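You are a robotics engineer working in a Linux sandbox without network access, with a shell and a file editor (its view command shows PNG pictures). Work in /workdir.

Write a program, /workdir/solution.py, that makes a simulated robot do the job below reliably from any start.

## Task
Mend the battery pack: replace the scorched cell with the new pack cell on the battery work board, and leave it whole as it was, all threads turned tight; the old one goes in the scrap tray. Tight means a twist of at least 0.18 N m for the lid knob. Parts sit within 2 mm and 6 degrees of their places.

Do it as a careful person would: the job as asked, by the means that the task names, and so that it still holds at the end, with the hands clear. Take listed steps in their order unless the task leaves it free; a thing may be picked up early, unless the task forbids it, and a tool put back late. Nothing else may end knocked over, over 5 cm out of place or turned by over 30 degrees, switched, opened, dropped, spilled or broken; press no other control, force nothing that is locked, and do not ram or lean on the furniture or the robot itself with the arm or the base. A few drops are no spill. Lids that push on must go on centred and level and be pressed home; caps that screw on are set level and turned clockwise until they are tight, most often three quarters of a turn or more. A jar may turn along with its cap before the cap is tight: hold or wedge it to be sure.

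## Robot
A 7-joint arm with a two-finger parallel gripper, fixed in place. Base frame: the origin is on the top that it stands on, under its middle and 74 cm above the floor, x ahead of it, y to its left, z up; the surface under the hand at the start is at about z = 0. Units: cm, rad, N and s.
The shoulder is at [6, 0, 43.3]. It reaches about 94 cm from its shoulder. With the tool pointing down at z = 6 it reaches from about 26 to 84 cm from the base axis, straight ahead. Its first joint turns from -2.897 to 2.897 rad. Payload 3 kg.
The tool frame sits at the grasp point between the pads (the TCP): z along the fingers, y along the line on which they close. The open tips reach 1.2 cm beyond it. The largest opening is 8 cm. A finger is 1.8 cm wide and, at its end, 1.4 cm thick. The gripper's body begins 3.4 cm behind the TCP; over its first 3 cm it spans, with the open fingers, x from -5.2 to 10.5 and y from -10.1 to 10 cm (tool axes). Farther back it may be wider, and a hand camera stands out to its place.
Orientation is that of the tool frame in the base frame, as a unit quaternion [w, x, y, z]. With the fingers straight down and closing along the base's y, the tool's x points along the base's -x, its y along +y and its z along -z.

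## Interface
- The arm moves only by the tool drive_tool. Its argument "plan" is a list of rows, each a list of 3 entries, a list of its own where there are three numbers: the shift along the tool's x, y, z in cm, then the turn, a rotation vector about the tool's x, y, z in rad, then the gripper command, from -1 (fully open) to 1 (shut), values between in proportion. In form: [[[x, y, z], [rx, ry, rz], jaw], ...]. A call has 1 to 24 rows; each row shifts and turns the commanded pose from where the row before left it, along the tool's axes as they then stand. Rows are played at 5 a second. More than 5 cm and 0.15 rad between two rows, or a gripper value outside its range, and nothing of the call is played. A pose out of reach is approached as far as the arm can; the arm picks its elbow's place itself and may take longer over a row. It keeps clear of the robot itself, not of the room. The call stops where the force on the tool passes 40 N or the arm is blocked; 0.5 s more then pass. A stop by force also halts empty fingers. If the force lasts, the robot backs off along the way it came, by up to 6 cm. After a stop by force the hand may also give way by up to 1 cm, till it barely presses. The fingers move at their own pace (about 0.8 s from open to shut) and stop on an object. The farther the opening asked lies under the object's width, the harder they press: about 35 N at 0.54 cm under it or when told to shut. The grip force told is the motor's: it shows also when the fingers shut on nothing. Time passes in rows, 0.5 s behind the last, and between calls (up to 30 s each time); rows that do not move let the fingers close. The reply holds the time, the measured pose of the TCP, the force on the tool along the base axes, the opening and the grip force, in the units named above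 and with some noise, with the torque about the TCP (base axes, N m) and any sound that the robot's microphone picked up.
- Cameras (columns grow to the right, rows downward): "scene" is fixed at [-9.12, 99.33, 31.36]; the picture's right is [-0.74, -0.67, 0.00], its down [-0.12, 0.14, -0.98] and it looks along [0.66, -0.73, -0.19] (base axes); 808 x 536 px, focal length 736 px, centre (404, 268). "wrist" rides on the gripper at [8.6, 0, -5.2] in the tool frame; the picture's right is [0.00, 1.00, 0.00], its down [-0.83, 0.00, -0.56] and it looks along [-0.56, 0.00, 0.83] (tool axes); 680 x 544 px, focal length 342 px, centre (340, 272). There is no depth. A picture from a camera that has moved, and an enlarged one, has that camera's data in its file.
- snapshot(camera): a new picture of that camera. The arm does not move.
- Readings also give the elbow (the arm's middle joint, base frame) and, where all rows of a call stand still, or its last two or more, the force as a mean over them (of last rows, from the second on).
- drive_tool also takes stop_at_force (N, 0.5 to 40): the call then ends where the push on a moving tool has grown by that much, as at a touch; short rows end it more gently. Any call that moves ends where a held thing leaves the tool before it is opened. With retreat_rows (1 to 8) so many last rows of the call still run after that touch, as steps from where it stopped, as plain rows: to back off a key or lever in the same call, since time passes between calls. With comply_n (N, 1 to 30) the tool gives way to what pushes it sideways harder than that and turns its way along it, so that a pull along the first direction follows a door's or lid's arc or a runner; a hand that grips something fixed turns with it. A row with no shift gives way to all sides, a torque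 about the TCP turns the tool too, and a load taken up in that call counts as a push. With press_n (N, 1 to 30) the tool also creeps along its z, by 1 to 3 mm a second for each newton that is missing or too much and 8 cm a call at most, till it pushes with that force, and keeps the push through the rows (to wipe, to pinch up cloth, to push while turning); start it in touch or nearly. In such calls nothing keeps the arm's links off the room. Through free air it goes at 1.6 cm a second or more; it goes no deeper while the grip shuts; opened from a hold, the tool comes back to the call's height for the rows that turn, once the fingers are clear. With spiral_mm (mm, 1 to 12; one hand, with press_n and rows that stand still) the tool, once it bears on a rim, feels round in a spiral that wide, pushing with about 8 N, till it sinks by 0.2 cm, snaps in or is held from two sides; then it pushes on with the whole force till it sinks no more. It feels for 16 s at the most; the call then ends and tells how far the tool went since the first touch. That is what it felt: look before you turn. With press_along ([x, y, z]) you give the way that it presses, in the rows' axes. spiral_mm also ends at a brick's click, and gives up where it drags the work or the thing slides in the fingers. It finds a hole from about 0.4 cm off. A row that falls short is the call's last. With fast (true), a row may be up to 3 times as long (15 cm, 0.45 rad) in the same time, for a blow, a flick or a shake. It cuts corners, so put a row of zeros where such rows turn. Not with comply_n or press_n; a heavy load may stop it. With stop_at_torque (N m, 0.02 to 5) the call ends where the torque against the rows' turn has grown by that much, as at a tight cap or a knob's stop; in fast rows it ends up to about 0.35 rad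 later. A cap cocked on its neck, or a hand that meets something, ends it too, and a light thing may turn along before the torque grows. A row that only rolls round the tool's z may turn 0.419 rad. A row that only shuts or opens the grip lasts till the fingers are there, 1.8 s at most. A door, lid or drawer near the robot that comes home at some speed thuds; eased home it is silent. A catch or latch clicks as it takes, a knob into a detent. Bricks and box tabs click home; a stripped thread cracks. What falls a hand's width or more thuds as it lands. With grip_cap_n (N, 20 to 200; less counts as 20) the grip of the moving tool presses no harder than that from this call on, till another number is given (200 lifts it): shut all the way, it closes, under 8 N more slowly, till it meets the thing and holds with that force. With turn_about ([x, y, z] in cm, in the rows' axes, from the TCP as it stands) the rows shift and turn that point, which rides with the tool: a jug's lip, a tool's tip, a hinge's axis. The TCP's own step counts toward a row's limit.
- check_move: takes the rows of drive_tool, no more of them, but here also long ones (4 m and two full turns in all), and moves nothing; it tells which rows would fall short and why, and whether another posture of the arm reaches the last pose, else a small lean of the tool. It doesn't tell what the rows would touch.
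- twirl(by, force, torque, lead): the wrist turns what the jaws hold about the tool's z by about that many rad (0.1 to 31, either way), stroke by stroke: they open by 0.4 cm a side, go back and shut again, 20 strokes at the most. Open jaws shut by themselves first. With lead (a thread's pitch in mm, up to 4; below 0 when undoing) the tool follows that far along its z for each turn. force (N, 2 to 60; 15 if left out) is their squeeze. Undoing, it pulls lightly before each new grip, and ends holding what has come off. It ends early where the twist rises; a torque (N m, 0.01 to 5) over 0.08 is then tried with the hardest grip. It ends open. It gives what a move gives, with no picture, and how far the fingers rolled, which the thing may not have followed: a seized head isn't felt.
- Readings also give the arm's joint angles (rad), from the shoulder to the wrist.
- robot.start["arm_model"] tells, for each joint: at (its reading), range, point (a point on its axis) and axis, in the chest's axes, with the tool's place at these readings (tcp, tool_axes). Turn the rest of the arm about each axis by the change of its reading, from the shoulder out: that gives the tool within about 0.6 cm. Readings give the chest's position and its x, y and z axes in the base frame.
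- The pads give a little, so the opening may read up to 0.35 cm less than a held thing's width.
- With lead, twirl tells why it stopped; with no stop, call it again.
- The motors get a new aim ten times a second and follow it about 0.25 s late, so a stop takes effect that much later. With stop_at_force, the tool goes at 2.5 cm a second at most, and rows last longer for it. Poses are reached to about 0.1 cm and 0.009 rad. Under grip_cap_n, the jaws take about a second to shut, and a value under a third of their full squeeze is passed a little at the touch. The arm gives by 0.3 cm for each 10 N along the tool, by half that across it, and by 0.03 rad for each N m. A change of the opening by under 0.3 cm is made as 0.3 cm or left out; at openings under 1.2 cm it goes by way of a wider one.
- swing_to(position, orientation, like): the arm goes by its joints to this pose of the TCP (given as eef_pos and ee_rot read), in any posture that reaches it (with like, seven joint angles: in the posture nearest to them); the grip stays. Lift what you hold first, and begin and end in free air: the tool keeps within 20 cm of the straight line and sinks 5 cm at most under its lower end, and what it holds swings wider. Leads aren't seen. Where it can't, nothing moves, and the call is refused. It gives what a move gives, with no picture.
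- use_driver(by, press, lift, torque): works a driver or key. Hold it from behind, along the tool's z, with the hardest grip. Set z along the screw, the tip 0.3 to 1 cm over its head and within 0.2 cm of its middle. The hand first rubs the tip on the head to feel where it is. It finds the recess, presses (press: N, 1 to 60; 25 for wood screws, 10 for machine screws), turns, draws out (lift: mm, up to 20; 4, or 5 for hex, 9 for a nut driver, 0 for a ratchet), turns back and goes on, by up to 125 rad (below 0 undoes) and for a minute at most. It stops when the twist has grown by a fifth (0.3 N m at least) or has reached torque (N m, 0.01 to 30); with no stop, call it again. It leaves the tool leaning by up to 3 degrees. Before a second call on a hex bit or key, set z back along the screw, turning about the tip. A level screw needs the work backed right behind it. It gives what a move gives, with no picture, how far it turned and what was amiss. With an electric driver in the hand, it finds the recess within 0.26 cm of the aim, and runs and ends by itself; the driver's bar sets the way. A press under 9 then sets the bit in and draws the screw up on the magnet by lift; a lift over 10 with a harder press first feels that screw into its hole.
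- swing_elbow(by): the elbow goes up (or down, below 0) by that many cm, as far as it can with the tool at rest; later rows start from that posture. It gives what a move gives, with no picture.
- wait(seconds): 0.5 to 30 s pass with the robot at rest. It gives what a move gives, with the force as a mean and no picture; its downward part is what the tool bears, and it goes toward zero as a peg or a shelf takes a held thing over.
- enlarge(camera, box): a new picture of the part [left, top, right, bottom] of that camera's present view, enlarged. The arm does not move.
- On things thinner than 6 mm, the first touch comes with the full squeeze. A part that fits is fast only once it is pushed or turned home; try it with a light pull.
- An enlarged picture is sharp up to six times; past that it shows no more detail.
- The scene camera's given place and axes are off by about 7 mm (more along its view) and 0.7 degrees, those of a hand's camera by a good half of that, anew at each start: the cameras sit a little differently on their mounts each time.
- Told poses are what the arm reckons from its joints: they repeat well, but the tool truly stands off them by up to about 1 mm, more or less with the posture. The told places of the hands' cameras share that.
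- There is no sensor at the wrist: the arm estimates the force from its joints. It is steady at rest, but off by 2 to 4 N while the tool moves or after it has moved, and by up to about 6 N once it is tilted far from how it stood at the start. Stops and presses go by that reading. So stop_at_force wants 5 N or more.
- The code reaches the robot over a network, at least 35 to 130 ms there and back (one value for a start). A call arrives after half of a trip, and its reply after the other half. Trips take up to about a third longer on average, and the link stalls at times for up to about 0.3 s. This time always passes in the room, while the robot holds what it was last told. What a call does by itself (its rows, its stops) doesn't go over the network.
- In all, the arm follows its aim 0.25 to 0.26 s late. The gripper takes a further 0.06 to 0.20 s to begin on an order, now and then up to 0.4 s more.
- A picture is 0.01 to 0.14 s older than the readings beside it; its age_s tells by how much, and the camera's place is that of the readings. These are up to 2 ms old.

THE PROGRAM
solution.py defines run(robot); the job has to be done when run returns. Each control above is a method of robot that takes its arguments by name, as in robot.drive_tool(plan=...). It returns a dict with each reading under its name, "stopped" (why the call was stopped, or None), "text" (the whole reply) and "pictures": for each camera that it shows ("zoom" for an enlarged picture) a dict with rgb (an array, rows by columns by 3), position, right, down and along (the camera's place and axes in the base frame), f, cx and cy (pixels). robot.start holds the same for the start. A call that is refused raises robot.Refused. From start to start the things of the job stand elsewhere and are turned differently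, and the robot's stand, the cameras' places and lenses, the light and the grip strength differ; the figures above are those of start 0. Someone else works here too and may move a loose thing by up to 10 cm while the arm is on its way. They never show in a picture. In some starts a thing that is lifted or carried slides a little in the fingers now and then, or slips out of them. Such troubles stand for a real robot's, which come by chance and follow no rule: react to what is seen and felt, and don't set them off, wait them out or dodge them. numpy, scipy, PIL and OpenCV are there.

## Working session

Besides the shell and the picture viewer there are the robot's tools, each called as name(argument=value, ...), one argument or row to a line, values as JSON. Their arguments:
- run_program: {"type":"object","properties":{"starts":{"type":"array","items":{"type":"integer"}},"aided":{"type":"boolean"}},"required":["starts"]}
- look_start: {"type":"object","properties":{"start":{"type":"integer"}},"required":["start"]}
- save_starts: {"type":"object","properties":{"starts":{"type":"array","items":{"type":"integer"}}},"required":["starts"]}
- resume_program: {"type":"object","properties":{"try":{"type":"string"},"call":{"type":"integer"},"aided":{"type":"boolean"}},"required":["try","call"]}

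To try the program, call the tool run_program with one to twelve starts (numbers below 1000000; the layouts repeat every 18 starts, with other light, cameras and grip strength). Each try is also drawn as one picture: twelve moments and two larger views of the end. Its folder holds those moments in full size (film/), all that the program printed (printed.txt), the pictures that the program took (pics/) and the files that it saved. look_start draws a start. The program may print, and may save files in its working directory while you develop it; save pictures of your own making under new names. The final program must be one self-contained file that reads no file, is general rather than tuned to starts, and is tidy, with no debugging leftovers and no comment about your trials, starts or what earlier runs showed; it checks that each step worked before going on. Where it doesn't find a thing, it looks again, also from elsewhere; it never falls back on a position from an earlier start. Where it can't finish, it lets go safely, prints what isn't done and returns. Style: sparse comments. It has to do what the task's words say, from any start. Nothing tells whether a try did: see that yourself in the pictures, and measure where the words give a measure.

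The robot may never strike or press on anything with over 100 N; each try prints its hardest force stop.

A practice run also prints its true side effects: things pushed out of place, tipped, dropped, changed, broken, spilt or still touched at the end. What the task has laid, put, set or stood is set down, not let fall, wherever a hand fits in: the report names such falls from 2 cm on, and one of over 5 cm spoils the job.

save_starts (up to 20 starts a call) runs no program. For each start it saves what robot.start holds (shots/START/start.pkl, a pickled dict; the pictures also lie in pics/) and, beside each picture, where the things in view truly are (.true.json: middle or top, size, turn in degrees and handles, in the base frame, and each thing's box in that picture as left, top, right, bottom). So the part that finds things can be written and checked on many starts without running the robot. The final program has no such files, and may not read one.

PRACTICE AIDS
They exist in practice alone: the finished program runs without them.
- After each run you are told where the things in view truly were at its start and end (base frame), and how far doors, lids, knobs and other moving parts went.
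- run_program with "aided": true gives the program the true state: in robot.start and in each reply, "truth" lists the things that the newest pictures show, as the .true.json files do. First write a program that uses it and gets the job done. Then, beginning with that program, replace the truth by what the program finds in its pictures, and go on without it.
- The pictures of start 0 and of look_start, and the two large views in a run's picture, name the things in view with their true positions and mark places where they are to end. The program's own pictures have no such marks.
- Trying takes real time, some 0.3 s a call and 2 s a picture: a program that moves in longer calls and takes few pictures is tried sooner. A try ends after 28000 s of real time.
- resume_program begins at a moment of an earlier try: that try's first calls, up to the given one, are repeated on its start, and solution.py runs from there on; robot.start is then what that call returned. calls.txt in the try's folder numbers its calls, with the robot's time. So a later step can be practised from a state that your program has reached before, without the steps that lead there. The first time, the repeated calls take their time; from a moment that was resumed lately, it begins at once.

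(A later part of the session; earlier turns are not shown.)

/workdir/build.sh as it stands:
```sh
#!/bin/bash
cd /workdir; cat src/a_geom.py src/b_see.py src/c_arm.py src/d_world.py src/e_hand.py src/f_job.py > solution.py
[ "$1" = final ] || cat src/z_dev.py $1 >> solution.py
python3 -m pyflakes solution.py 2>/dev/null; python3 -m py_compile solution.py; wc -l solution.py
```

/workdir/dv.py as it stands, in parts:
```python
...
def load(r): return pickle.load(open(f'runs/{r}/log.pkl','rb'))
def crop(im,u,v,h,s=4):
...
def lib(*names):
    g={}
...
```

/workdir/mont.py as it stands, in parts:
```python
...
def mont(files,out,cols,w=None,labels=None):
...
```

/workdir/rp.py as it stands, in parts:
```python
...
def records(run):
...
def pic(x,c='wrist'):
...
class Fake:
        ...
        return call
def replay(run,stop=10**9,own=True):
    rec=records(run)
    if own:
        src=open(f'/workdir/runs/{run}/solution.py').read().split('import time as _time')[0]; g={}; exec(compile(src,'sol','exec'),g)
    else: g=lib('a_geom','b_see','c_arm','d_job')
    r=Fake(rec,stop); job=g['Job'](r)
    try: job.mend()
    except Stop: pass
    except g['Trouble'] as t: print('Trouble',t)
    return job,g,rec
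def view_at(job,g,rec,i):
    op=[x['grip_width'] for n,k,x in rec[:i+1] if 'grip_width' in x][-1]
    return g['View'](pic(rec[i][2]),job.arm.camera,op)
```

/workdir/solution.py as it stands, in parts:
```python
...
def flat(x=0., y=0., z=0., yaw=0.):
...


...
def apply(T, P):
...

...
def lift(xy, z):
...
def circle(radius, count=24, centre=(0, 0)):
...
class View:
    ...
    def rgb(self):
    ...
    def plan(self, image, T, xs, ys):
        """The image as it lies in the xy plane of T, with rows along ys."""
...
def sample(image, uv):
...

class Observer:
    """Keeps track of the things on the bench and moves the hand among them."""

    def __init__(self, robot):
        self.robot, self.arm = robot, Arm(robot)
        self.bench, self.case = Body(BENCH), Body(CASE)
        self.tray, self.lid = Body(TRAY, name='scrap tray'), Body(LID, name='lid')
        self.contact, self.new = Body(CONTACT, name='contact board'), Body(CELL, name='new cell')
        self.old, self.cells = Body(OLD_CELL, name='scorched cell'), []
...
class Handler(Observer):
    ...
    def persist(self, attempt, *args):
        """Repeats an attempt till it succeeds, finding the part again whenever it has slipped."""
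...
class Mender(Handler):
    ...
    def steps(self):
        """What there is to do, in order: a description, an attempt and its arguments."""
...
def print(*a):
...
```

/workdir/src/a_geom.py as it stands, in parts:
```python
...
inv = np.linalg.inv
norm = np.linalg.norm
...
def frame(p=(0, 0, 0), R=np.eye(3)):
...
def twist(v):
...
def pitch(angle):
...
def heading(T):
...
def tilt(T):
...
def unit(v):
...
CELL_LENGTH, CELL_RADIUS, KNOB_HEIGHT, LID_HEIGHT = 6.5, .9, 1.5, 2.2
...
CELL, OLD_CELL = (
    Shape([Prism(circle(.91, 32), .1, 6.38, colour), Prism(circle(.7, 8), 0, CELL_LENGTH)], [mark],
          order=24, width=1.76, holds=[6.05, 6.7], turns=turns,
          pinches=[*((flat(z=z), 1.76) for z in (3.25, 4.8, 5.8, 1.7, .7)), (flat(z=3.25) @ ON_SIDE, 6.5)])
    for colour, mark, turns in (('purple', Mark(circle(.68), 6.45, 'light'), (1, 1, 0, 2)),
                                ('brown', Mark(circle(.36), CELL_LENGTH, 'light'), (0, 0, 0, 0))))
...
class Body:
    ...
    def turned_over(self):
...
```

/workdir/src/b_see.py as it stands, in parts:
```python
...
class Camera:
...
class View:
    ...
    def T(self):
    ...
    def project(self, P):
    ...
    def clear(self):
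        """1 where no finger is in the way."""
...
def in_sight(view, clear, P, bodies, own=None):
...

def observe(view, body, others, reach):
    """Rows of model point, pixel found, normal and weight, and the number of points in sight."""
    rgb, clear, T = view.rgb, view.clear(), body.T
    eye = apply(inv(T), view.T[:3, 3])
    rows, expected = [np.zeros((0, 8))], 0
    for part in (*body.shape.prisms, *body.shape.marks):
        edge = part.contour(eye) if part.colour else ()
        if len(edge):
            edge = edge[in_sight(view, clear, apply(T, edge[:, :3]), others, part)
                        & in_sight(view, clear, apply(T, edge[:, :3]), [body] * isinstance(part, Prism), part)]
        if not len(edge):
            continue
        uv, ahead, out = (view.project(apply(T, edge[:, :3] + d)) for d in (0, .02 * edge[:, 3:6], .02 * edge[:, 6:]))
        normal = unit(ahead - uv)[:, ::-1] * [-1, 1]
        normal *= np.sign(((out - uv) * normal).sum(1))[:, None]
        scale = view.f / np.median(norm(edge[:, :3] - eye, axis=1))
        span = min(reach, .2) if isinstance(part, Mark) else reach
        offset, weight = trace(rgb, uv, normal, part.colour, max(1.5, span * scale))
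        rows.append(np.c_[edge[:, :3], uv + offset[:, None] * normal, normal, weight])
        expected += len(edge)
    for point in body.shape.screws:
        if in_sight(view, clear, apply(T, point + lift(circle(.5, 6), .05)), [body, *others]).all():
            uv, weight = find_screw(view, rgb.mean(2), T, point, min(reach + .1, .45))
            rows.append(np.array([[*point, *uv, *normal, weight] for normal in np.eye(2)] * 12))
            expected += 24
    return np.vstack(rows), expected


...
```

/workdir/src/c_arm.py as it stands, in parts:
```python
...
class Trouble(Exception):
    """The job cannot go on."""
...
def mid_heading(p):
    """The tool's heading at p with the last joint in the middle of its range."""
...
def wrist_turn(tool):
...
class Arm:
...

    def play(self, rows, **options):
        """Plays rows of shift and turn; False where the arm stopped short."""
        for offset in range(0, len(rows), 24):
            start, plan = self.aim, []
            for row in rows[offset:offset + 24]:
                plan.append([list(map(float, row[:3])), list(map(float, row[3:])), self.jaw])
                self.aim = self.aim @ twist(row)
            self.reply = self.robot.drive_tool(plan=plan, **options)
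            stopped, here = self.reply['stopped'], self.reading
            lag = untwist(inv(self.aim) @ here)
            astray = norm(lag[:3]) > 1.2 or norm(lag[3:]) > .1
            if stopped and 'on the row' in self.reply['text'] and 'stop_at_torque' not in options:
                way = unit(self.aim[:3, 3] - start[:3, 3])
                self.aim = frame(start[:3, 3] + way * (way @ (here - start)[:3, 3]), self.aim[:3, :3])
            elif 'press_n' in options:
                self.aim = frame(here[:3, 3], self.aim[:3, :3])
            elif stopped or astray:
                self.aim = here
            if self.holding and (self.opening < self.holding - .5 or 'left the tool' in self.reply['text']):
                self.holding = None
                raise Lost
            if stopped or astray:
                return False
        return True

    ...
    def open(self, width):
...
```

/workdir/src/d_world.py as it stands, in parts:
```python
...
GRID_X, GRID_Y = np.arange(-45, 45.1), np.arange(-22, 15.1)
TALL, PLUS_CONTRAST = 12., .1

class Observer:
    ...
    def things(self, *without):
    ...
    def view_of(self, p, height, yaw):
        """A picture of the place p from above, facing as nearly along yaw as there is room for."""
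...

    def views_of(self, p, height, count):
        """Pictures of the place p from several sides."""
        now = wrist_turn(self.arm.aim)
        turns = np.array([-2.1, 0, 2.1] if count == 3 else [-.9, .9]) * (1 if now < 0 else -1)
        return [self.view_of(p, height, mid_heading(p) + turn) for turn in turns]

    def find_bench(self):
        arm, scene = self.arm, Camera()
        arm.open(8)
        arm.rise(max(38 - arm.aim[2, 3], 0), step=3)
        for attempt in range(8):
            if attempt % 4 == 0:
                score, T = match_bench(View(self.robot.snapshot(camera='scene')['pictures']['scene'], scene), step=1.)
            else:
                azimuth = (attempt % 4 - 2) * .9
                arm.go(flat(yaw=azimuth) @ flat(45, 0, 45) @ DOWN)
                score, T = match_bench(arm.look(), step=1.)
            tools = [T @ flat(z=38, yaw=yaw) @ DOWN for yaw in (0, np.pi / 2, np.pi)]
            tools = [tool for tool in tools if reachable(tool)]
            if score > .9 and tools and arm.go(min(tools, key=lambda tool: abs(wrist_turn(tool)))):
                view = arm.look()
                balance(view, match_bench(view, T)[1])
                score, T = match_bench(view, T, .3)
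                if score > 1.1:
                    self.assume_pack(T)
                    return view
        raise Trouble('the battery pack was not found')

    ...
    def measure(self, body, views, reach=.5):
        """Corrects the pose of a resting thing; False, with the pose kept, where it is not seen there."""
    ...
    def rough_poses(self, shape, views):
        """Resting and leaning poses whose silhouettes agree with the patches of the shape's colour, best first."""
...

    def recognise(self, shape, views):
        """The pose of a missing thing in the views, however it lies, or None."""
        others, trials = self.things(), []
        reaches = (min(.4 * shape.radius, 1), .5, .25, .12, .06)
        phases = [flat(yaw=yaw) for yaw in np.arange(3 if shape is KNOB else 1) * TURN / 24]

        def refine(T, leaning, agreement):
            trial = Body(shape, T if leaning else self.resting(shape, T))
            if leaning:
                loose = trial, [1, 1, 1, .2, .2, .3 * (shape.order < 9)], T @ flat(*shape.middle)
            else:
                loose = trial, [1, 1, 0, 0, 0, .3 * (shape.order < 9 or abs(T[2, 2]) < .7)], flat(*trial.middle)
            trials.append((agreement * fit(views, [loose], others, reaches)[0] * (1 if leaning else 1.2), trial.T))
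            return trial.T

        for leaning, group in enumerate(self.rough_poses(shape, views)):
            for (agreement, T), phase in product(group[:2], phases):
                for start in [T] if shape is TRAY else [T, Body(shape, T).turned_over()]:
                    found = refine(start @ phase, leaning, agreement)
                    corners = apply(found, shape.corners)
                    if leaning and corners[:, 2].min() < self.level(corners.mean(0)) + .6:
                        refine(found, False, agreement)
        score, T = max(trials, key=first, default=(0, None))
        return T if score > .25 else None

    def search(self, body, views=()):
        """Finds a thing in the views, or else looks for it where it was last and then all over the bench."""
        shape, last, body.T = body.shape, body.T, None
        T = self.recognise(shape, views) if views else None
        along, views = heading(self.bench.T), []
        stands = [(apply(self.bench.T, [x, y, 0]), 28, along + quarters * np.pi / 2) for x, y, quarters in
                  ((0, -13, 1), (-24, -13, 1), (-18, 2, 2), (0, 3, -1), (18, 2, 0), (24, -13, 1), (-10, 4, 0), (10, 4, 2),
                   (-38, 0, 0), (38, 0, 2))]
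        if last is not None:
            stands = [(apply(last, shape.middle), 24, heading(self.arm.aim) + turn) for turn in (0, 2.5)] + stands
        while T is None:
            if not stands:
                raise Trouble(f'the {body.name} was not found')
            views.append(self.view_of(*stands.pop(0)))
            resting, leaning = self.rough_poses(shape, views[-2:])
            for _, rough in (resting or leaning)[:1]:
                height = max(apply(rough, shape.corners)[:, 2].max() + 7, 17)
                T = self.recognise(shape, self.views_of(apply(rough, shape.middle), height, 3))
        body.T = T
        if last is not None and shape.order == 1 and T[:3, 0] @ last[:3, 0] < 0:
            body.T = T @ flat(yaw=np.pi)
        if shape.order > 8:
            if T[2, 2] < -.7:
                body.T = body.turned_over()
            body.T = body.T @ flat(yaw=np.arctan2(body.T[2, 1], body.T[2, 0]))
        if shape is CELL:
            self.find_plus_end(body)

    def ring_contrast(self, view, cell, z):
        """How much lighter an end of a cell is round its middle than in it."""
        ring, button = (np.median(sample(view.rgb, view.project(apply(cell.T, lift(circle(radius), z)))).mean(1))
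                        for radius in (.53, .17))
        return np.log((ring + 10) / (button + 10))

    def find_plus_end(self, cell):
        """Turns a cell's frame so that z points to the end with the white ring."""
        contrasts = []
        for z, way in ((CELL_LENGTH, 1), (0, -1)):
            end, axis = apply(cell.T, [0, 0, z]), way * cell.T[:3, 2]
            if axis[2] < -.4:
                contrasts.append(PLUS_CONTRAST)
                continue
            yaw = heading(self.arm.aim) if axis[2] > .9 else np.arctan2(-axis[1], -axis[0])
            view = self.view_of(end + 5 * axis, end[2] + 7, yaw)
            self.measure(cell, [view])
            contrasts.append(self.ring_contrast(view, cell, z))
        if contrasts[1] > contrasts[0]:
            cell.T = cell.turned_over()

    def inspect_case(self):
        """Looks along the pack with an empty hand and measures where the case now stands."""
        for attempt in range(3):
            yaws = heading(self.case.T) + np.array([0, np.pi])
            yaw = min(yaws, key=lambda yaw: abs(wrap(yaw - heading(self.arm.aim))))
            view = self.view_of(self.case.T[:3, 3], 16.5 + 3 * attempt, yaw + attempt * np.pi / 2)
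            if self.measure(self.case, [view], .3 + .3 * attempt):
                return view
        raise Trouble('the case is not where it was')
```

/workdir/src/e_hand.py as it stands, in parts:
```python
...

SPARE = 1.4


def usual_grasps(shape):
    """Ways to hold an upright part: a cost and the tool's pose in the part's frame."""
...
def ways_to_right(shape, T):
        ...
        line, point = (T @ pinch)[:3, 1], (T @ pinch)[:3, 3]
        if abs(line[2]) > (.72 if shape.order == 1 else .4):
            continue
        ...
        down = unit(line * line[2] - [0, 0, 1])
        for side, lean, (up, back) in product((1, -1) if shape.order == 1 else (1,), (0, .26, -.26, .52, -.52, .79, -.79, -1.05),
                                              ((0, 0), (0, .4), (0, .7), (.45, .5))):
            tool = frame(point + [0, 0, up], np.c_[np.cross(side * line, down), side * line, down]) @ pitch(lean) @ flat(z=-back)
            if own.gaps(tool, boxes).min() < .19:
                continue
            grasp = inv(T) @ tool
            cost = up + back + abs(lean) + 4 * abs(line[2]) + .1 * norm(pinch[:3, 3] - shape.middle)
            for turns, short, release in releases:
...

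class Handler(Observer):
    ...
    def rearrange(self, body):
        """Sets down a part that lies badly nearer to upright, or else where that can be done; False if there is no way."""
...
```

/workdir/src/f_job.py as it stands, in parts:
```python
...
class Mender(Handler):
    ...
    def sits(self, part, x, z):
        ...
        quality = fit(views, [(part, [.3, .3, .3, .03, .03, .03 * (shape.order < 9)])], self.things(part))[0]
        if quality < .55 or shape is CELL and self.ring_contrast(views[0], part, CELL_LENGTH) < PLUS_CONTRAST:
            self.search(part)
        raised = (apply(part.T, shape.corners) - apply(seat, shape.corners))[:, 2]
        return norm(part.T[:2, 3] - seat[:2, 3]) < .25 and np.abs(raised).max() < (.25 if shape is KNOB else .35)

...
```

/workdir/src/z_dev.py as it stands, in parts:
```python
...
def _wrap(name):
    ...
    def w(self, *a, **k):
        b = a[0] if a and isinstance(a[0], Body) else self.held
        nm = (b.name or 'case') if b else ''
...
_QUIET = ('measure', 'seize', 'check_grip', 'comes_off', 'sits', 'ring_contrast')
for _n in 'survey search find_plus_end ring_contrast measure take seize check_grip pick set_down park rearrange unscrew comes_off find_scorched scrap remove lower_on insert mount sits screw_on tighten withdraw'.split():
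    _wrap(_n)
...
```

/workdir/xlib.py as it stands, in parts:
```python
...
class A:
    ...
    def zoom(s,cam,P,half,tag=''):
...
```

run_program(
  starts=[3,7,15,16,2,5],
  aided=true,
)

```text
start 3: the program ran to its end; ended at 544 s after 398 calls; force stops 0; side effects: none; picture: runs/012_start3/film.png
truly, at the start (base frame, cm): pack cell middle [57.7, -23.8, 5.4], turned 0.0 degrees; pack cell middle [59.8, -23.8, 5.4], turned 0.0 degrees; pack cell middle [62.0, -23.8, 5.4], turned 0.0 degrees; pack cell middle [73.9, -24.7, 4.7], turned 129.0 degrees; pack cell middle [66.3, -23.8, 5.4], turned 0.0 degrees; pack lid middle [62.0, -23.8, 9.6], turned 0.0 degrees; lid knob middle [55.2, -23.8, 11.4], turned 0.0 degrees; lid knob middle [68.8, -23.8, 11.4], turned 0.0 degrees; scorched cell middle [64.1, -23.8, 5.4], turned 0.0 degrees; scrap top [82.5, -23.0, 1.8], turned 0.0 degrees; battery pack leaflet middle [61.8, 3.1, 13.3], turned 1.0 degrees; battery work board middle [62.0, -18.8, 1.6], turned 0.0 degrees; cell case middle [62.0, -23.8, 6.4], turned 0.0 degrees
truly, at the end (base frame, cm): pack cell middle [57.7, -23.8, 5.5], turned 0.0 degrees; pack cell middle [59.8, -23.8, 5.5], turned 0.0 degrees; pack cell middle [62.0, -23.8, 5.5], turned 0.0 degrees; pack cell middle [47.0, -19.8, 4.7], turned 120.0 degrees; pack cell middle [66.2, -23.8, 5.5], turned 0.0 degrees; contact board middle [43.1, -35.9, 0.8], turned -45.0 degrees; pack lid middle [62.1, -41.7, 1.1], turned 0.0 degrees; lid knob middle [55.0, -33.8, 0.8], turned 0.0 degrees; lid knob middle [67.1, -33.9, 0.8], turned 1.0 degrees; scorched cell middle [78.5, -22.9, 5.1], turned 46.0 degrees; scrap top [82.5, -23.0, 1.8], turned 0.0 degrees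; cell case middle [62.0, -23.8, 6.4], turned 0.0 degrees; battery work board middle [62.0, -18.8, 1.6], turned 0.0 degrees; battery pack leaflet middle [61.8, 3.1, 13.3], turned 1.0 degrees; scrap tray middle [82.5, -23.0, 2.5], turned 0.0 degrees
Stopped: repeated attempts failed. Not done: put the new cell in; put back the contact board; put back the lid; screw on the first lid knob; screw on the second lid knob; tighten the second lid knob; tighten the first lid knob

start 7: the program ran to its end; ended at 812 s after 527 calls; force stops 0; side effects: none; picture: runs/012_start7/film.png
truly, at the start (base frame, cm): pack cell middle [50.5, 16.9, 5.4], turned 45.0 degrees; pack cell middle [52.1, 18.4, 5.4], turned 45.0 degrees; pack cell middle [53.6, 20.0, 5.4], turned 45.0 degrees; pack cell middle [56.8, 9.4, 3.3], turned -125.0 degrees; pack cell middle [56.6, 23.0, 5.4], turned 45.0 degrees; pack lid middle [53.6, 20.0, 9.6], turned 45.0 degrees; lid knob middle [48.8, 15.1, 11.4], turned 45.0 degrees; lid knob middle [58.4, 24.8, 11.4], turned 45.0 degrees; scorched cell middle [55.1, 21.5, 5.4], turned 45.0 degrees; scrap top [67.5, 35.0, 1.8], turned 45.0 degrees; battery pack leaflet middle [33.2, 39.7, 13.3], turned 50.0 degrees
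truly, at the end (base frame, cm): pack cell middle [50.5, 17.0, 5.5], turned 45.0 degrees; pack cell middle [52.1, 18.5, 5.5], turned 46.0 degrees; pack cell middle [53.6, 20.0, 5.4], turned 44.0 degrees; pack cell middle [55.1, 21.5, 5.4], turned -166.0 degrees; pack cell middle [56.7, 23.0, 5.4], turned 47.0 degrees; pack lid middle [53.5, 20.0, 9.6], turned 44.0 degrees; lid knob middle [48.8, 15.2, 11.4], turned -67.0 degrees; lid knob middle [58.5, 24.7, 11.4], turned 121.0 degrees; scorched cell middle [67.9, 35.5, 5.1], turned 35.0 degrees; scrap top [67.5, 35.0, 1.8], turned 45.0 degrees; cell case middle [53.6, 20.0, 6.4], turned 45.0 degrees; battery work board middle [50.1, 23.5, 1.6], turned 45.0 degrees; scrap tray middle [67.5, 35.0, 2.5], turned 45.0 degrees; battery pack leaflet middle [33.2, 39.7, 13.3], turned 50.0 degrees

start 15: the program ran to its end; ended at 724 s after 441 calls; force stops 0; side effects: none; picture: runs/012_start15/film.png
truly, at the start (base frame, cm): pack cell middle [37.7, -33.8, 5.4], turned 0.0 degrees; pack cell middle [39.8, -33.8, 5.4], turned 0.0 degrees; pack cell middle [42.0, -33.8, 5.4], turned 0.0 degrees; pack cell middle [17.5, -42.5, 0.9], turned 3.0 degrees; pack cell middle [46.3, -33.8, 5.4], turned 0.0 degrees; pack lid middle [42.0, -33.8, 9.6], turned 0.0 degrees; lid knob middle [35.2, -33.8, 11.4], turned 0.0 degrees; lid knob middle [48.8, -33.8, 11.4], turned 0.0 degrees; scorched cell middle [44.1, -33.8, 5.4], turned 0.0 degrees; scrap top [58.4, -32.4, 1.8], turned 100.0 degrees; battery pack leaflet middle [42.0, -8.0, 13.3], turned 0.0 degrees; battery work board middle [42.0, -28.8, 1.6], turned 0.0 degrees; cell case middle [42.0, -33.8, 6.4], turned 0.0 degrees; scrap tray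 middle [58.4, -32.4, 2.5], turned 100.0 degrees
truly, at the end (base frame, cm): pack cell middle [37.7, -33.8, 5.5], turned 0.0 degrees; pack cell middle [39.8, -33.8, 5.5], turned 0.0 degrees; pack cell middle [42.0, -33.8, 5.5], turned 0.0 degrees; pack cell middle [44.1, -33.8, 5.5], turned 11.0 degrees; pack cell middle [46.2, -33.8, 5.5], turned 0.0 degrees; contact board middle [59.0, -49.9, 0.8], turned 0.0 degrees; pack lid middle [38.0, -50.9, 1.1], turned 0.0 degrees; lid knob middle [35.1, -42.8, 0.8], turned 45.0 degrees; lid knob middle [48.1, -43.9, 0.8], turned 45.0 degrees; scorched cell middle [58.5, -32.7, 5.1], turned 55.0 degrees; scrap top [58.4, -32.4, 1.8], turned 100.0 degrees; cell case middle [42.0, -33.8, 6.4], turned 0.0 degrees; battery work board middle [42.0, -28.8, 1.6], turned 0.0 degrees; scrap tray middle [58.4, -32.4, 2.5], turned 100.0 degrees; battery pack leaflet middle [42.0, -8.0, 13.3], turned 0.0 degrees
Stopped: repeated attempts failed. Not done: put the new cell in; put back the contact board; put back the lid; screw on the first lid knob; screw on the second lid knob; tighten the second lid knob; tighten the first lid knob

start 16: the program ran to its end; ended at 837 s after 516 calls; force stops 0; side effects: none; picture: runs/012_start16/film.png
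truly, at the start (base frame, cm): pack cell middle [57.6, 2.8, 5.4], turned 45.0 degrees; pack cell middle [59.1, 4.3, 5.4], turned 45.0 degrees; pack cell middle [60.7, 5.8, 5.4], turned 45.0 degrees; pack cell middle [50.9, -15.8, 0.9], turned -117.0 degrees; pack cell middle [63.7, 8.9, 5.4], turned 45.0 degrees; pack lid middle [60.7, 5.8, 9.6], turned 45.0 degrees; lid knob middle [55.9, 1.0, 11.4], turned 45.0 degrees; lid knob middle [65.5, 10.6, 11.4], turned 45.0 degrees; scorched cell middle [62.2, 7.3, 5.4], turned 45.0 degrees; scrap top [74.6, 20.9, 1.8], turned 45.0 degrees; grey work t-shirt middle [17.4, -43.2, 4.4], its own corners (two of the hem, then the upper outer ends) [[24.6, -49.2, 0.3], [15.3, -43.8, 0.2], [32.2, -39.8, 1.2], [18.0, -52.3, 0.1]], the middle of its top edge [11.8, -33.1, 0.5], 12% lying open
truly, at the end (base frame, cm): pack cell middle [57.6, 2.8, 5.5], turned 45.0 degrees; pack cell middle [59.1, 4.3, 5.5], turned 45.0 degrees; pack cell middle [60.7, 5.8, 5.4], turned 45.0 degrees; pack cell middle [62.2, 7.3, 5.4], turned 28.0 degrees; pack cell middle [63.7, 8.8, 5.4], turned 45.0 degrees; pack lid middle [60.6, 5.8, 9.6], turned 44.0 degrees; lid knob middle [55.8, 1.1, 11.4], turned 177.0 degrees; lid knob middle [65.5, 10.6, 11.4], turned 150.0 degrees; scorched cell middle [74.4, 20.9, 5.1], turned 46.0 degrees; scrap top [74.6, 20.9, 1.8], turned 45.0 degrees; cell case middle [60.7, 5.8, 6.4], turned 45.0 degrees; battery work board middle [57.1, 9.4, 1.6], turned 45.0 degrees; scrap tray middle [74.6, 20.9, 2.5], turned 45.0 degrees; battery pack leaflet middle [39.6, 24.5, 13.3], turned 51.0 degrees

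start 2: the program ran to its end; ended at 753 s after 487 calls; force stops 0; side effects: none; picture: runs/012_start2/film.png
truly, at the start (base frame, cm): pack cell middle [64.7, 9.9, 5.4], turned 45.0 degrees; pack cell middle [66.2, 11.4, 5.4], turned 45.0 degrees; pack cell middle [67.7, 12.9, 5.4], turned 45.0 degrees; pack cell middle [64.8, -1.8, 3.3], turned -103.0 degrees; pack cell middle [70.8, 15.9, 5.4], turned 45.0 degrees; pack lid middle [67.7, 12.9, 9.6], turned 45.0 degrees; lid knob middle [62.9, 8.1, 11.4], turned 45.0 degrees; lid knob middle [72.5, 17.7, 11.4], turned 45.0 degrees; scorched cell middle [69.3, 14.4, 5.4], turned 45.0 degrees; scrap top [79.9, 22.8, 1.8], turned -44.0 degrees; battery pack leaflet middle [48.3, 31.6, 13.3], turned 46.0 degrees; cell case middle [67.7, 12.9, 6.4], turned 45.0 degrees; battery work board middle [64.2, 16.4, 1.6], turned 45.0 degrees
truly, at the end (base frame, cm): pack cell middle [64.7, 9.9, 5.5], turned 46.0 degrees; pack cell middle [66.2, 11.4, 5.5], turned 46.0 degrees; pack cell middle [67.7, 12.9, 5.4], turned 47.0 degrees; pack cell middle [69.2, 14.4, 5.4], turned -102.0 degrees; pack cell middle [70.8, 15.9, 5.4], turned 49.0 degrees; pack lid middle [67.7, 12.9, 9.6], turned 44.0 degrees; lid knob middle [62.9, 8.1, 11.4], turned 139.0 degrees; lid knob middle [72.6, 17.6, 11.4], turned 150.0 degrees; scorched cell middle [75.0, 23.6, 5.1], turned 47.0 degrees; scrap top [79.9, 22.8, 1.8], turned -44.0 degrees; cell case middle [67.7, 12.9, 6.4], turned 45.0 degrees; scrap tray middle [79.9, 22.8, 2.5], turned -44.0 degrees; battery work board middle [64.2, 16.4, 1.6], turned 45.0 degrees; battery pack leaflet middle [48.3, 31.6, 13.3], turned 46.0 degrees

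start 5: the program ran to its end; ended at 793 s after 474 calls; force stops 0; side effects: none; picture: runs/012_start5/film.png
truly, at the start (base frame, cm): pack cell middle [61.2, 6.3, 5.4], turned 45.0 degrees; pack cell middle [62.7, 7.8, 5.4], turned 45.0 degrees; pack cell middle [64.2, 9.4, 5.4], turned 45.0 degrees; pack cell middle [62.1, -2.5, 3.3], turned 52.0 degrees; pack cell middle [67.2, 12.4, 5.4], turned 45.0 degrees; pack lid middle [64.2, 9.4, 9.6], turned 45.0 degrees; lid knob middle [59.4, 4.5, 11.4], turned 45.0 degrees; lid knob middle [69.0, 14.2, 11.4], turned 45.0 degrees; scorched cell middle [65.7, 10.9, 5.4], turned 45.0 degrees; scrap top [78.1, 24.4, 1.8], turned 45.0 degrees; battery pack leaflet middle [43.7, 27.1, 13.3], turned 45.0 degrees
truly, at the end (base frame, cm): pack cell middle [61.2, 6.4, 5.5], turned 45.0 degrees; pack cell middle [62.7, 7.9, 5.5], turned 45.0 degrees; pack cell middle [64.2, 9.4, 5.4], turned 45.0 degrees; pack cell middle [65.8, 10.9, 5.4], turned 25.0 degrees; pack cell middle [67.2, 12.4, 5.4], turned 45.0 degrees; pack lid middle [64.2, 9.4, 9.6], turned 44.0 degrees; lid knob middle [59.4, 4.6, 11.4], turned 130.0 degrees; lid knob middle [69.1, 14.1, 11.4], turned 147.0 degrees; scorched cell middle [78.1, 24.5, 5.1], turned 46.0 degrees; scrap top [78.1, 24.4, 1.8], turned 45.0 degrees; cell case middle [64.2, 9.4, 6.4], turned 45.0 degrees; battery work board middle [60.7, 12.9, 1.6], turned 45.0 degrees; scrap tray middle [78.1, 24.4, 2.5], turned 45.0 degrees; battery pack leaflet middle [43.7, 27.1, 13.3], turned 45.0 degrees
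```

```bash
cd /workdir && cat > lg.sh <<'E'
#!/bin/bash
# lg.sh run from-pattern n : high-level log
grep -v "^#\|^>>" runs/$1/log.txt | sed 's/np.float64//g; s/array//g; s/  */ /g' | grep -A$3 -m1 -- "$2" | cut -c1-${4:-170}
E
chmod +x lg.sh; ./lg.sh 012_start3 "<< scrap" 42; echo; ./lg.sh 012_start15 "<< scrap" 50; grep -h ring_contrast runs/012_*/log.txt | awk '{print $3}' | cut -c1-5 | tr '\n' ' '
```

```text
<< scrap True cpu 1.1
 fit measure [1.]
<< measure case True [-0.03 0.02 0. 0.09 0. ] cpu 0.1
 fit measure [1.]
<< measure new cell True [ 11.85 -0.87 7.9 -179.78 180. ] cpu 0.0
 fit seize [0.87]
 fit fit_grip [0.93]
<< seize new cell True [ 11.93 -0.87 7.9 -179.61 180. ] cpu 0.1 grip [ 0.08 -0.02 0.72 0.58 179.99] seen [ -0.12 -0.03 0.83 0.51 179.11] 0.93
<< take new cell True [ 11.93 -0.87 7.9 -179.61 180. ] cpu 0.2
 fit fit_grip [0.95]
 fit fit_grip [0.93]
 fit fit_grip [0.93]
<< check_grip new cell [ -15.07 6. 10.14 -179.63 179.78] cpu 0.1 grip [ 0.08 -0.02 0.72 0.58 179.99] seen [ -0.12 -0.03 0.83 0.51 179.11] 0.93
 fit measure [0.96]
<< measure new cell True [-15. 5.89 7.9 142.35 180. ] cpu 0.0
<< set_down new cell True [-15. 5.89 7.9 142.35 180. ] cpu 0.3
<< rearrange new cell True [-15. 5.89 7.9 142.35 180. ] cpu 1.1
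<< pick new cell [-15. 5.89 7.9 142.35 180. ] cpu 1.1
<< mount new cell False [-15. 5.89 7.9 142.35 180. ] cpu 1.2
 fit measure [1.]
<< measure case True [-0.06 0. 0. 0.1 0. ] cpu 0.1
 fit measure [0.98]
<< measure new cell True [-15.05 5.88 7.9 142.35 180. ] cpu 0.0
 fit seize [0.66]
 fit fit_grip [0.71]
<< seize new cell True [-14.99 5.88 7.9 142.52 180. ] cpu 0.1 grip [ 0.02 0.01 1.71 127.51 126.99] seen [ 0.03 -0. 1.77 -127.2 -126.59] 0.71
<< take new cell True [-14.99 5.88 7.9 142.52 180. ] cpu 0.2
 fit fit_grip [0.68]
 fit fit_grip [0.68]
 fit fit_grip [0.8]
<< check_grip new cell [-15.12 3.91 10.16 135.32 179.49] cpu 0.1 grip [ -0.02 -0.06 1.77 -127.29 -126.65] seen [ -0.02 -0.06 1.77 -127.29 -126.65] 0.71
 fit measure [0.94]
<< measure new cell True [-14.99 3.93 7.9 72.02 180. ] cpu 0.0
<< set_down new cell True [-14.99 3.93 7.9 72.02 180. ] cpu 0.2
<< rearrange new cell True [-14.99 3.93 7.9 72.02 180. ] cpu 1.1
<< pick new cell [-14.99 3.93 7.9 72.02 180. ] cpu 1.1
<< mount new cell False [-14.99 3.93 7.9 72.02 180. ] cpu 1.2
 fit measure [1.]
<< measure case True [-0.05 0.02 0. 0.09 0. ] cpu 0.2
 fit measure [0.99]
<< measure new cell True [-14.98 3.93 7.9 72.02 180. ] cpu 0.0
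 fit seize [0.49]
 fit fit_grip [0.65]

<< scrap True cpu 1.3
 fit measure [0.99]
<< measure case True [-0.03 -0.03 0. -0.15 0. ] cpu 0.1
 fit measure [0.82]
<< measure new cell True [-24.32 -11.96 0.91 -86.16 90. ] cpu 0.0
 fit seize [0.9]
 fit fit_grip [0.5]
<< seize new cell True [-24.28 -11.99 0.91 -85.83 90. ] cpu 0.1 grip [ 3.4 -0. -0.7 0.11 -90.1 ] seen [ 3.27 -0. -0.66 0.09 -89.56] 0.5
<< take new cell True [-24.28 -11.99 0.91 -85.83 90. ] cpu 0.2
 fit fit_grip [0.58]
 fit fit_grip [0.72]
 fit fit_grip [0.9]
<< check_grip new cell [-19.91 -9.93 3.18 45.34 89.09] cpu 0.1 grip [ 3.2 0.05 -0.66 0.78 -89.15] seen [ 3.2 0.05 -0.66 0.78 -89.15] 0.5
 fit measure [0.63]
<< measure new cell True [-19.66 -9.85 0.91 45.26 90. ] cpu 0.0
<< set_down new cell True [-19.66 -9.85 0.91 45.26 90. ] cpu 0.2
<< rearrange new cell True [-19.66 -9.85 0.91 45.26 90. ] cpu 1.2
<< pick new cell [-19.66 -9.85 0.91 45.26 90. ] cpu 1.2
<< mount new cell False [-19.66 -9.85 0.91 45.26 90. ] cpu 1.4
 fit measure [0.99]
<< measure case True [-0.01 -0.02 0. -0.15 0. ] cpu 0.1
 fit measure [0.93]
<< measure new cell True [-19.7 -9.93 0.91 45.1 90. ] cpu 0.0
 fit seize [0.92]
 fit fit_grip [1.]
<< seize new cell True [-19.7 -9.93 0.91 45.67 90. ] cpu 0.1 grip [-3.77 -0.06 -4.99 -0.72 44.57] seen [-3.71 -0.06 -5.07 -0.75 41.67] 1.0
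<< take new cell True [-19.7 -9.93 0.91 45.67 90. ] cpu 0.2
 fit fit_grip [0.71]
 fit fit_grip [0.75]
 fit fit_grip [0.76]
<< check_grip new cell [ -22.06 -13.08 2.14 -179.77 0.08] cpu 0.1 grip [-3.77 -0.06 -4.99 -0.72 44.57] seen [-3.71 -0.06 -5.07 -0.75 41.67] 1.0
 fit measure [0.89]
<< measure new cell True [-21.88 -13.11 0. 64.8 0. ] cpu 0.0
<< set_down new cell True [-21.88 -13.11 0. 64.8 0. ] cpu 0.2
<< rearrange new cell True [-21.88 -13.11 0. 64.8 0. ] cpu 0.9
<< pick new cell [-21.88 -13.11 0. 64.8 0. ] cpu 0.9
<< mount new cell False [-21.88 -13.11 0. 64.8 0. ] cpu 1.1
 fit measure [0.99]
<< measure case True [-0.01 -0.02 0. -0.16 0. ] cpu 0.2
 fit measure [0.51]
<< measure new cell True [-21.9 -13.15 0. -25.2 0. ] cpu 0.0
 fit seize [0.29]
 fit fit_grip [0.44]
<< seize new cell True [-21.92 -13.2 0. -25.2 0. ] cpu 0.1 grip [-0.03 0. -6.07 0.03 0.04] seen [-0.13 0.03 -5.86 0.36 -1.47] 0.44
<< take new cell True [-21.92 -13.2 0. -25.2 0. ] cpu 0.2
<< pick new cell [-21.92 -13.2 0. -25.2 0. ] cpu 0.2
 fit fit_grip [0.32]
 fit fit_grip [0.54]
 fit fit_grip [0.56]
<< check_grip new cell [ 2.09 -2.41 9.92 -0.1 0.16] cpu 0.1 grip [-0.03 0. -6.07 0.03 0.04] seen [-0.13 0.03 -5.86 0.36 -1.47] 0.44
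<< lower_on new cell True [ 2.09 -2.41 9.92 -0.1 0.16] cpu 0.0
0.203 0.192 0.008 -0.35 0.738 -0.55 0.004 -0.16 -0.13 0.816 -0.38 0.910 0.003 0.058 0.241 0.216 0.214 0.041 0.603 0.285 0.216 0.327 
```

```bash
cd /workdir && cat > t16.py <<'E'
import rp,sys,re
from rp import *
g=lib('a_geom','b_see','c_arm'); globals().update({k:v for k,v in g.items() if not k.startswith('__')})
ims=[];lab=[]
for run in sys.argv[1:]:
    rec=records(run); L=open(f'runs/{run}/log.txt').read().split('\n'); last=[]; n=0
    cam=Camera(); m=re.search(r'CAM \[([^]]*)\] \[([^]]*)\]','\n'.join(L)); cam.fix=twist([float(x) for x in m[1].split()])
    for j,l in enumerate(L):
        if 'snapshot' in l: last.append(int(l.split()[0][1:]))
        if l.startswith('<< ring_contrast') and n<4:
            n+=1; i=last[-2] if 'sits' in L[j-1] else last[-1]
            p=pic(rec[i][2]); v=View(p,cam,None)
            cs=[t for t in rec[i][2]['truth'] if t['name']=='pack cell']
            case=np.median([t['centre'] for t in cs],0)
            t=cs[3] if len(cs)==5 else max(cs,key=lambda t:norm(t['centre']-case))
            c=np.array(t['centre']); e=v.T[:3,3]-c; e[2]=0
            c=c+([0,0,3.25] if t['tilt']<45 else 3*unit(e))
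            u=v.project(c); ims.append(crop(p['rgb'],u[0],u[1],33,3)); lab.append(f'{run[9:]} #{i} {l.split()[2][:5]}')
mont(ims,'v/a.png',8,labels=lab)
E
python3 t16.py 012_start{3,2,5,7,15,16}
```

```text
(no output)
```

View /workdir/v/a.png

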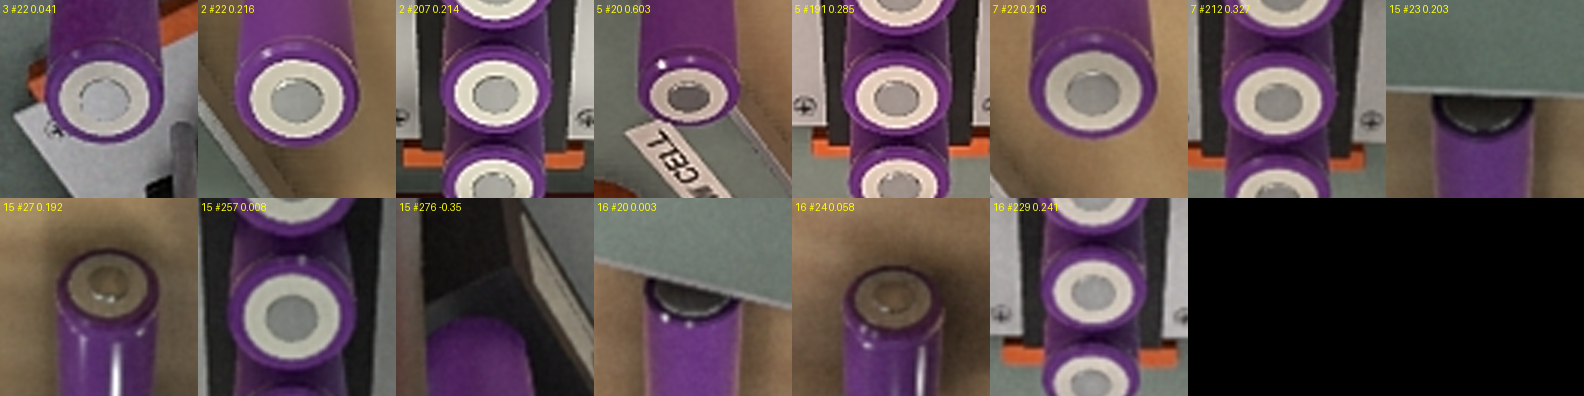

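```bash
cd /workdir && python3 - <<'E'
s=open('rp.py').read()
i=s.index('def replay'); j=s.index('def view_at')
s=s[:i]+'''def replay(run,stop=10**9,own=True,hook=None):
    rec=records(run)
    if own:
        src=open(f'/workdir/runs/{run}/solution.py').read().split('import time as _time')[0]; g={}; exec(compile(src,'sol','exec'),g)
    else: g=lib('a_geom','b_see','c_arm','d_world','e_hand','f_job')
    if hook: hook(g)
    r=Fake(rec,stop); job=g['Mender'](r)
    try:
        for step in job.steps(): job.persist(*step[1:])
    except Stop: pass
    except g['Trouble'] as t: print('Trouble',t)
    return job,g,rec
'''+s[j:]
open('rp.py','w').write(s)
E
cat > t17.py <<'E'
from rp import *
out=[]
def hook(g):
    f=g['Observer'].ring_contrast
    def h(self,view,cell,z):
        r=f(self,view,cell,z); out.append((run,self.robot.n,view.raw,view.T,view.f,view.centre,cell.T.copy(),z,r)); return r
    g['Observer'].ring_contrast=h
for run in sys.argv[2:]:
    replay(run,hook=hook,stop=330)
pickle.dump(out,open(sys.argv[1],'wb'))
E
(python3 t17.py v/e1.pkl 012_start{3,2,5} &); python3 t17.py v/e2.pkl 012_start{7,15,16}; sleep 10
cat > t18.py <<'E'
from rp import *
import cv2
g=lib('a_geom','b_see','c_arm'); globals().update({k:v for k,v in g.items() if not k.startswith('__')})
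ims=[];lab=[]
def button(view,T,z):
    grey=np.log(view.rgb.mean(2)+10)
    best=0
    radii=np.arange(.24,.5,.04)
    rings=np.stack([circle(r,24) for r in radii])
    for x,y in product(np.arange(-.25,.26,.05),repeat=2):
        p=sample(grey,view.project(apply(T,lift((rings+[x,y]).reshape(-1,2),z)))).reshape(len(radii),-1)
        best=max(best,np.percentile(np.ptp(p,axis=0),25))
    return best
for run,n,raw,T,f,c,cT,z,r in sum((pickle.load(open(f'v/e{i}.pkl','rb')) for i in (1,2)),[]):
    v=View(dict(rgb=raw,position=T[:3,3],right=T[:3,0],down=T[:3,1],along=T[:3,2],f=f,cx=c[0]+.5,cy=c[1]+.5),Camera())
    s=np.arange(-1.2,1.2,.015); ims.append(v.plan(raw,cT@flat(z=z),s,s)); lab.append(f'{run[9:]} #{n} {r:.2f} {button(v,cT,z):.2f}')
mont(ims,'v/a.png',10,labels=lab)
E
python3 t18.py
```

```text
(no output)
```

View /workdir/v/a.png

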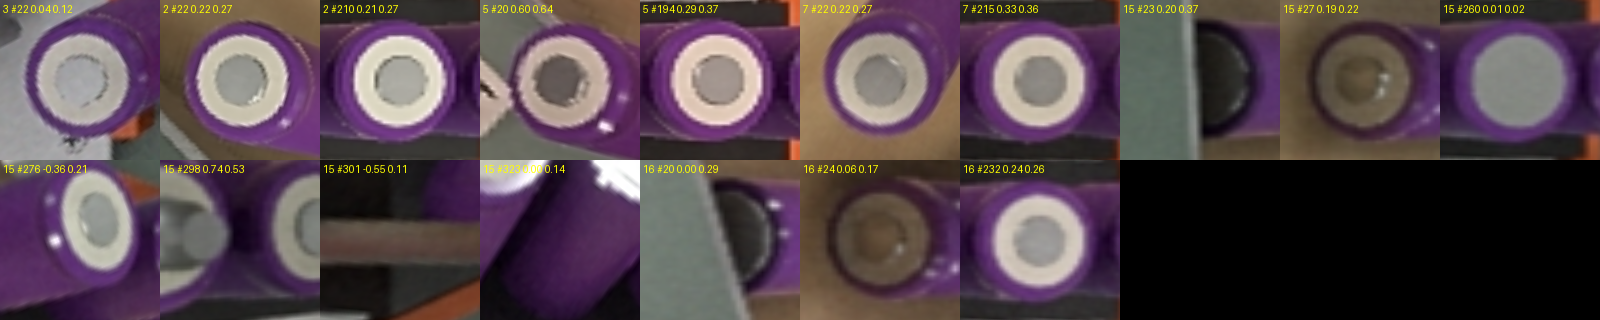

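```bash
cd /workdir && cat > ed.py <<'E'
def sub(f,a,b,n=1):
    f='/workdir/src/'+f; s=open(f).read(); assert s.count(a)>=1,(f,a); open(f,'w').write(s.replace(a,b,n))
def between(f,a,b,new):
    f='/workdir/src/'+f; s=open(f).read(); i=s.index(a); j=s.index(b,i) if b else len(s); open(f,'w').write(s[:i]+new+s[j:])
A,B,C,W,H,J,Z='a_geom.py b_see.py c_arm.py d_world.py e_hand.py f_job.py z_dev.py'.split()
E
python3 - <<'E'
from ed import *
sub(C,'''    def play(self, rows''','''    def zoom(self, view, p):
        """An enlarged picture round the point p of the present view."""
        corner = np.clip(view.project(p) - [75, 60], 0, np.array(view.raw.shape[1::-1]) - [150, 120]).astype(int)
        reply = self.robot.enlarge(camera='wrist', box=[*corner.tolist(), *(corner + [150, 120]).tolist()])
        return View(reply['pictures']['zoom'], self.camera)

    def play(self, rows''')
sub(B,'''def observe(view''','''def button_outline(view, T):
    """How clearly the plane T shows, near its origin, the round edge of a cell's plus button."""
    steps = np.arange(-1, 1.001, .02)
    plan = cv2.GaussianBlur(np.log(view.plan(view.rgb.mean(2), T, steps, steps) + 10), (0, 0), 1)
    rays = np.stack([circle(radius) for radius in np.arange(.28, .45, .02)])
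    return max(np.percentile(np.ptp(sample(plan, (rays + shift + 1) / .02), axis=0), 30)
               for shift in product(np.arange(-.24, .25, .03), repeat=2))


def observe(view''')
between(W,'    def ring_contrast','    def inspect_case','''    def find_plus_end(self, cell):
        """Turns a cell's frame so that z points to the end with the button."""
        outlines = []
        for z, way in ((CELL_LENGTH, 1), (0, -1)):
            end, axis, outline = apply(cell.T, [0, 0, z]), way * cell.T[:3, 2], FAINT_OUTLINE
            if axis[2] > -.4:
                yaw = heading(self.arm.aim) if axis[2] > .9 else np.arctan2(-axis[1], -axis[0])
                view = self.view_of(end + 5 * axis, end[2] + 7, yaw)
                self.measure(cell, [view])
                face = cell.T @ flat(z=z)
                if in_sight(view, view.clear(), apply(face, lift(circle(.5), 0)), self.things(cell)).all():
                    outline = button_outline(self.arm.zoom(view, face[:3, 3]), face)
            outlines.append(outline)
        if outlines[1] > outlines[0]:
            cell.T = cell.turned_over()

''')
sub(W,"TALL, PLUS_CONTRAST = 12., .1","TALL, FAINT_OUTLINE = 12., .07")
sub(W,'''    def recognise(self, shape, views):
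        """The pose of a missing thing in the views, however it lies, or None."""''','''    def recognise(self, shape, views, last=None):
        """The pose of a missing thing in the views, however it lies, or None."""''')
sub(W,'''        score, T = max(trials, key=first, default=(0, None))
        return T if score > .25 else None''','''        if last is not None:
            refine(last, True, .7)
        score, T = max(trials, key=first, default=(0, None))
        return T if score > .25 else None''')
between(W,'    def search','        body.T = T\n        if last','''    def look_closely(self, shape, T):
        top = apply(T, shape.corners)[:, 2].max()
        return self.recognise(shape, self.views_of(apply(T, shape.middle), np.clip(top + 7, 17, 24), 3), T)

    def search(self, body, views=()):
        """Finds a thing in the views or where it was last, or else looks for it all over the bench."""
        shape, last, body.T = body.shape, body.T, None
        T = self.recognise(shape, views) if views else self.look_closely(shape, last)
        along, views = heading(self.bench.T), []
        stands = [(apply(self.bench.T, [x, y, 0]), 28, along + quarters * np.pi / 2) for x, y, quarters in
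                  ((0, -13, 1), (-24, -13, 1), (-18, 2, 2), (0, 3, -1), (18, 2, 0), (24, -13, 1), (-10, 4, 0), (10, 4, 2),
                   (-38, 0, 0), (38, 0, 2))]
        if last is not None:
            stands = [(apply(last, shape.middle), 28, heading(self.arm.aim) + turn) for turn in (0, 2.5)] + stands
        while T is None:
            if not stands:
                raise Trouble(f'the {body.name} was not found')
            views.append(self.view_of(*stands.pop(0)))
            resting, leaning = self.rough_poses(shape, views[-2:])
            for _, rough in (resting or leaning)[:1]:
                T = self.look_closely(shape, rough)
''')
between(W,'    def views_of','    def find_bench','''    def views_of(self, p, height):
        """Pictures of the place p from three sides."""
        turns = np.array([-2.1, 0, 2.1]) * (1 if wrist_turn(self.arm.aim) < 0 else -1)
        return [self.view_of(p, height, mid_heading(p) + turn) for turn in turns]

''')
sub(W,"np.clip(top + 7, 17, 24), 3), T)","np.clip(top + 7, 17, 24)), T)")
sub(J,'''        if quality < .55 or shape is CELL and self.ring_contrast(views[0], part, CELL_LENGTH) < PLUS_CONTRAST:
            self.search(part)
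''','''        if quality < .55:
            self.search(part)
        elif shape is CELL:
            self.find_plus_end(part)
''')
sub(H,'''        for side, lean, (up, back) in product((1, -1) if shape.order == 1 else (1,), (0, .26, -.26, .52, -.52, .79, -.79, -1.05),
                                              ((0, 0), (0, .4), (0, .7), (.45, .5))):
            tool = frame(point + [0, 0, up], np.c_[np.cross(side * line, down), side * line, down]) @ pitch(lean) @ flat(z=-back)
''','''        for side, lean, (aside, back) in product((1, -1) if shape.order == 1 else (1,), LEANS, PAD_SPOTS):
            tool = frame(point, np.c_[np.cross(side * line, down), side * line, down]) @ pitch(lean) @ flat(aside, 0, -back)
''')
sub(H,"cost = up + back + abs(lean)","cost = abs(aside) + back + abs(lean)")
sub(H,"SPARE = 1.4\n","SPARE = 1.4\nLEANS = (0, .26, -.26, .52, -.52, .79, -.79, 1.05, -1.05)\nPAD_SPOTS = ((0, 0), (0, .4), (0, .7), (.35, .87), (-.35, .87), (.6, .62), (-.6, .62))\n")
sub(Z," ring_contrast measure"," look_closely measure")
sub(Z,"_init = ","_bo = button_outline\ndef button_outline(view, T):\n    r = _bo(view, T); print('   outline', round(float(r), 3), view.T.tolist() and '', (inv(view.T) @ T)[:3].round(4).tolist()); return r\n_init = ")
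sub(Z,"b = a[0] if a and isinstance(a[0], Body) else self.held","b = a[0] if a and isinstance(a[0], Body) else self.held")
E
python3 t15.py | grep -A2 "cell\|knob"
cat > x3.py <<'E'

def _steps(job):
    def flip():
        c = job.new
        for k in range(2):
            if tilt(c.T) < .3: c.T = c.turned_over()
            for i in range(5):
                if tilt(c.T) < .3: break
                job.rearrange(c)
                keep = c.T; job.find_plus_end(c)
                print('BELIEF', round(tilt(keep), 2), 'seen', round(tilt(c.T), 2), 'flipped', keep[:3, 2] @ c.T[:3, 2] < 0, [t['tilt'] for t in job.robot.truth if t['name'] == 'pack cell'])
                if keep[:3, 2] @ c.T[:3, 2] < 0: c.T = c.turned_over()
        return True
    return [('s', job.survey), ('f', flip)]
Mender.steps = _steps
E
./build.sh x3.py
```

```text
knob side 66 0.2
     3.2 0 2.65 pick lean 45 z 1.78 place lean -30 z 1.75 hover 0.14 tilt 15 [-0.46  0.19  1.35]
     3.4 0 2.65 pick lean -30 z 1.87 place lean 45 z 1.86 hover 0.0 tilt 15 [-0.54  0.22  1.59]
knob inv 8 0.1
     17.2 2 2.65 pick lean 0 z 1.49 place lean 0 z 1.49 hover 0.0 tilt 180 [ 0.32  0.13 -0.02]
     17.2 2 2.65 pick lean 0 z 1.49 place lean 0 z 1.49 hover 0.0 tilt 180 [ 0.13  0.32 -0.02]
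knob up 72 0.2
     0.7 0 2.65 pick lean 0 z 1.55 place lean 0 z 1.55 hover 0.0 tilt 0 [0.   0.   1.55]
     0.7 0 2.65 pick lean 0 z 1.55 place lean 0 z 1.55 hover 0.0 tilt 0 [0.   0.   1.55]
cell lie 118 0.3
     2.8 0 1.76 pick lean 45 z 1.77 place lean -45 z 5.17 hover 0.0 tilt 0 [-0.86  0.    5.17]
     2.8 0 1.76 pick lean -30 z 1.84 place lean 60 z 3.38 hover 0.0 tilt 0 [-0.93  0.    3.38]
cell inv 240 0.7
     10.5 1 1.76 pick lean 60 z 3.38 place lean -30 z 1.84 hover 0.0 tilt 90 [-0.93  0.    3.12]
     10.5 1 1.76 pick lean 60 z 3.38 place lean -30 z 1.84 hover 0.0 tilt 90 [-0.66 -0.66  3.12]
1707 solution.py
```

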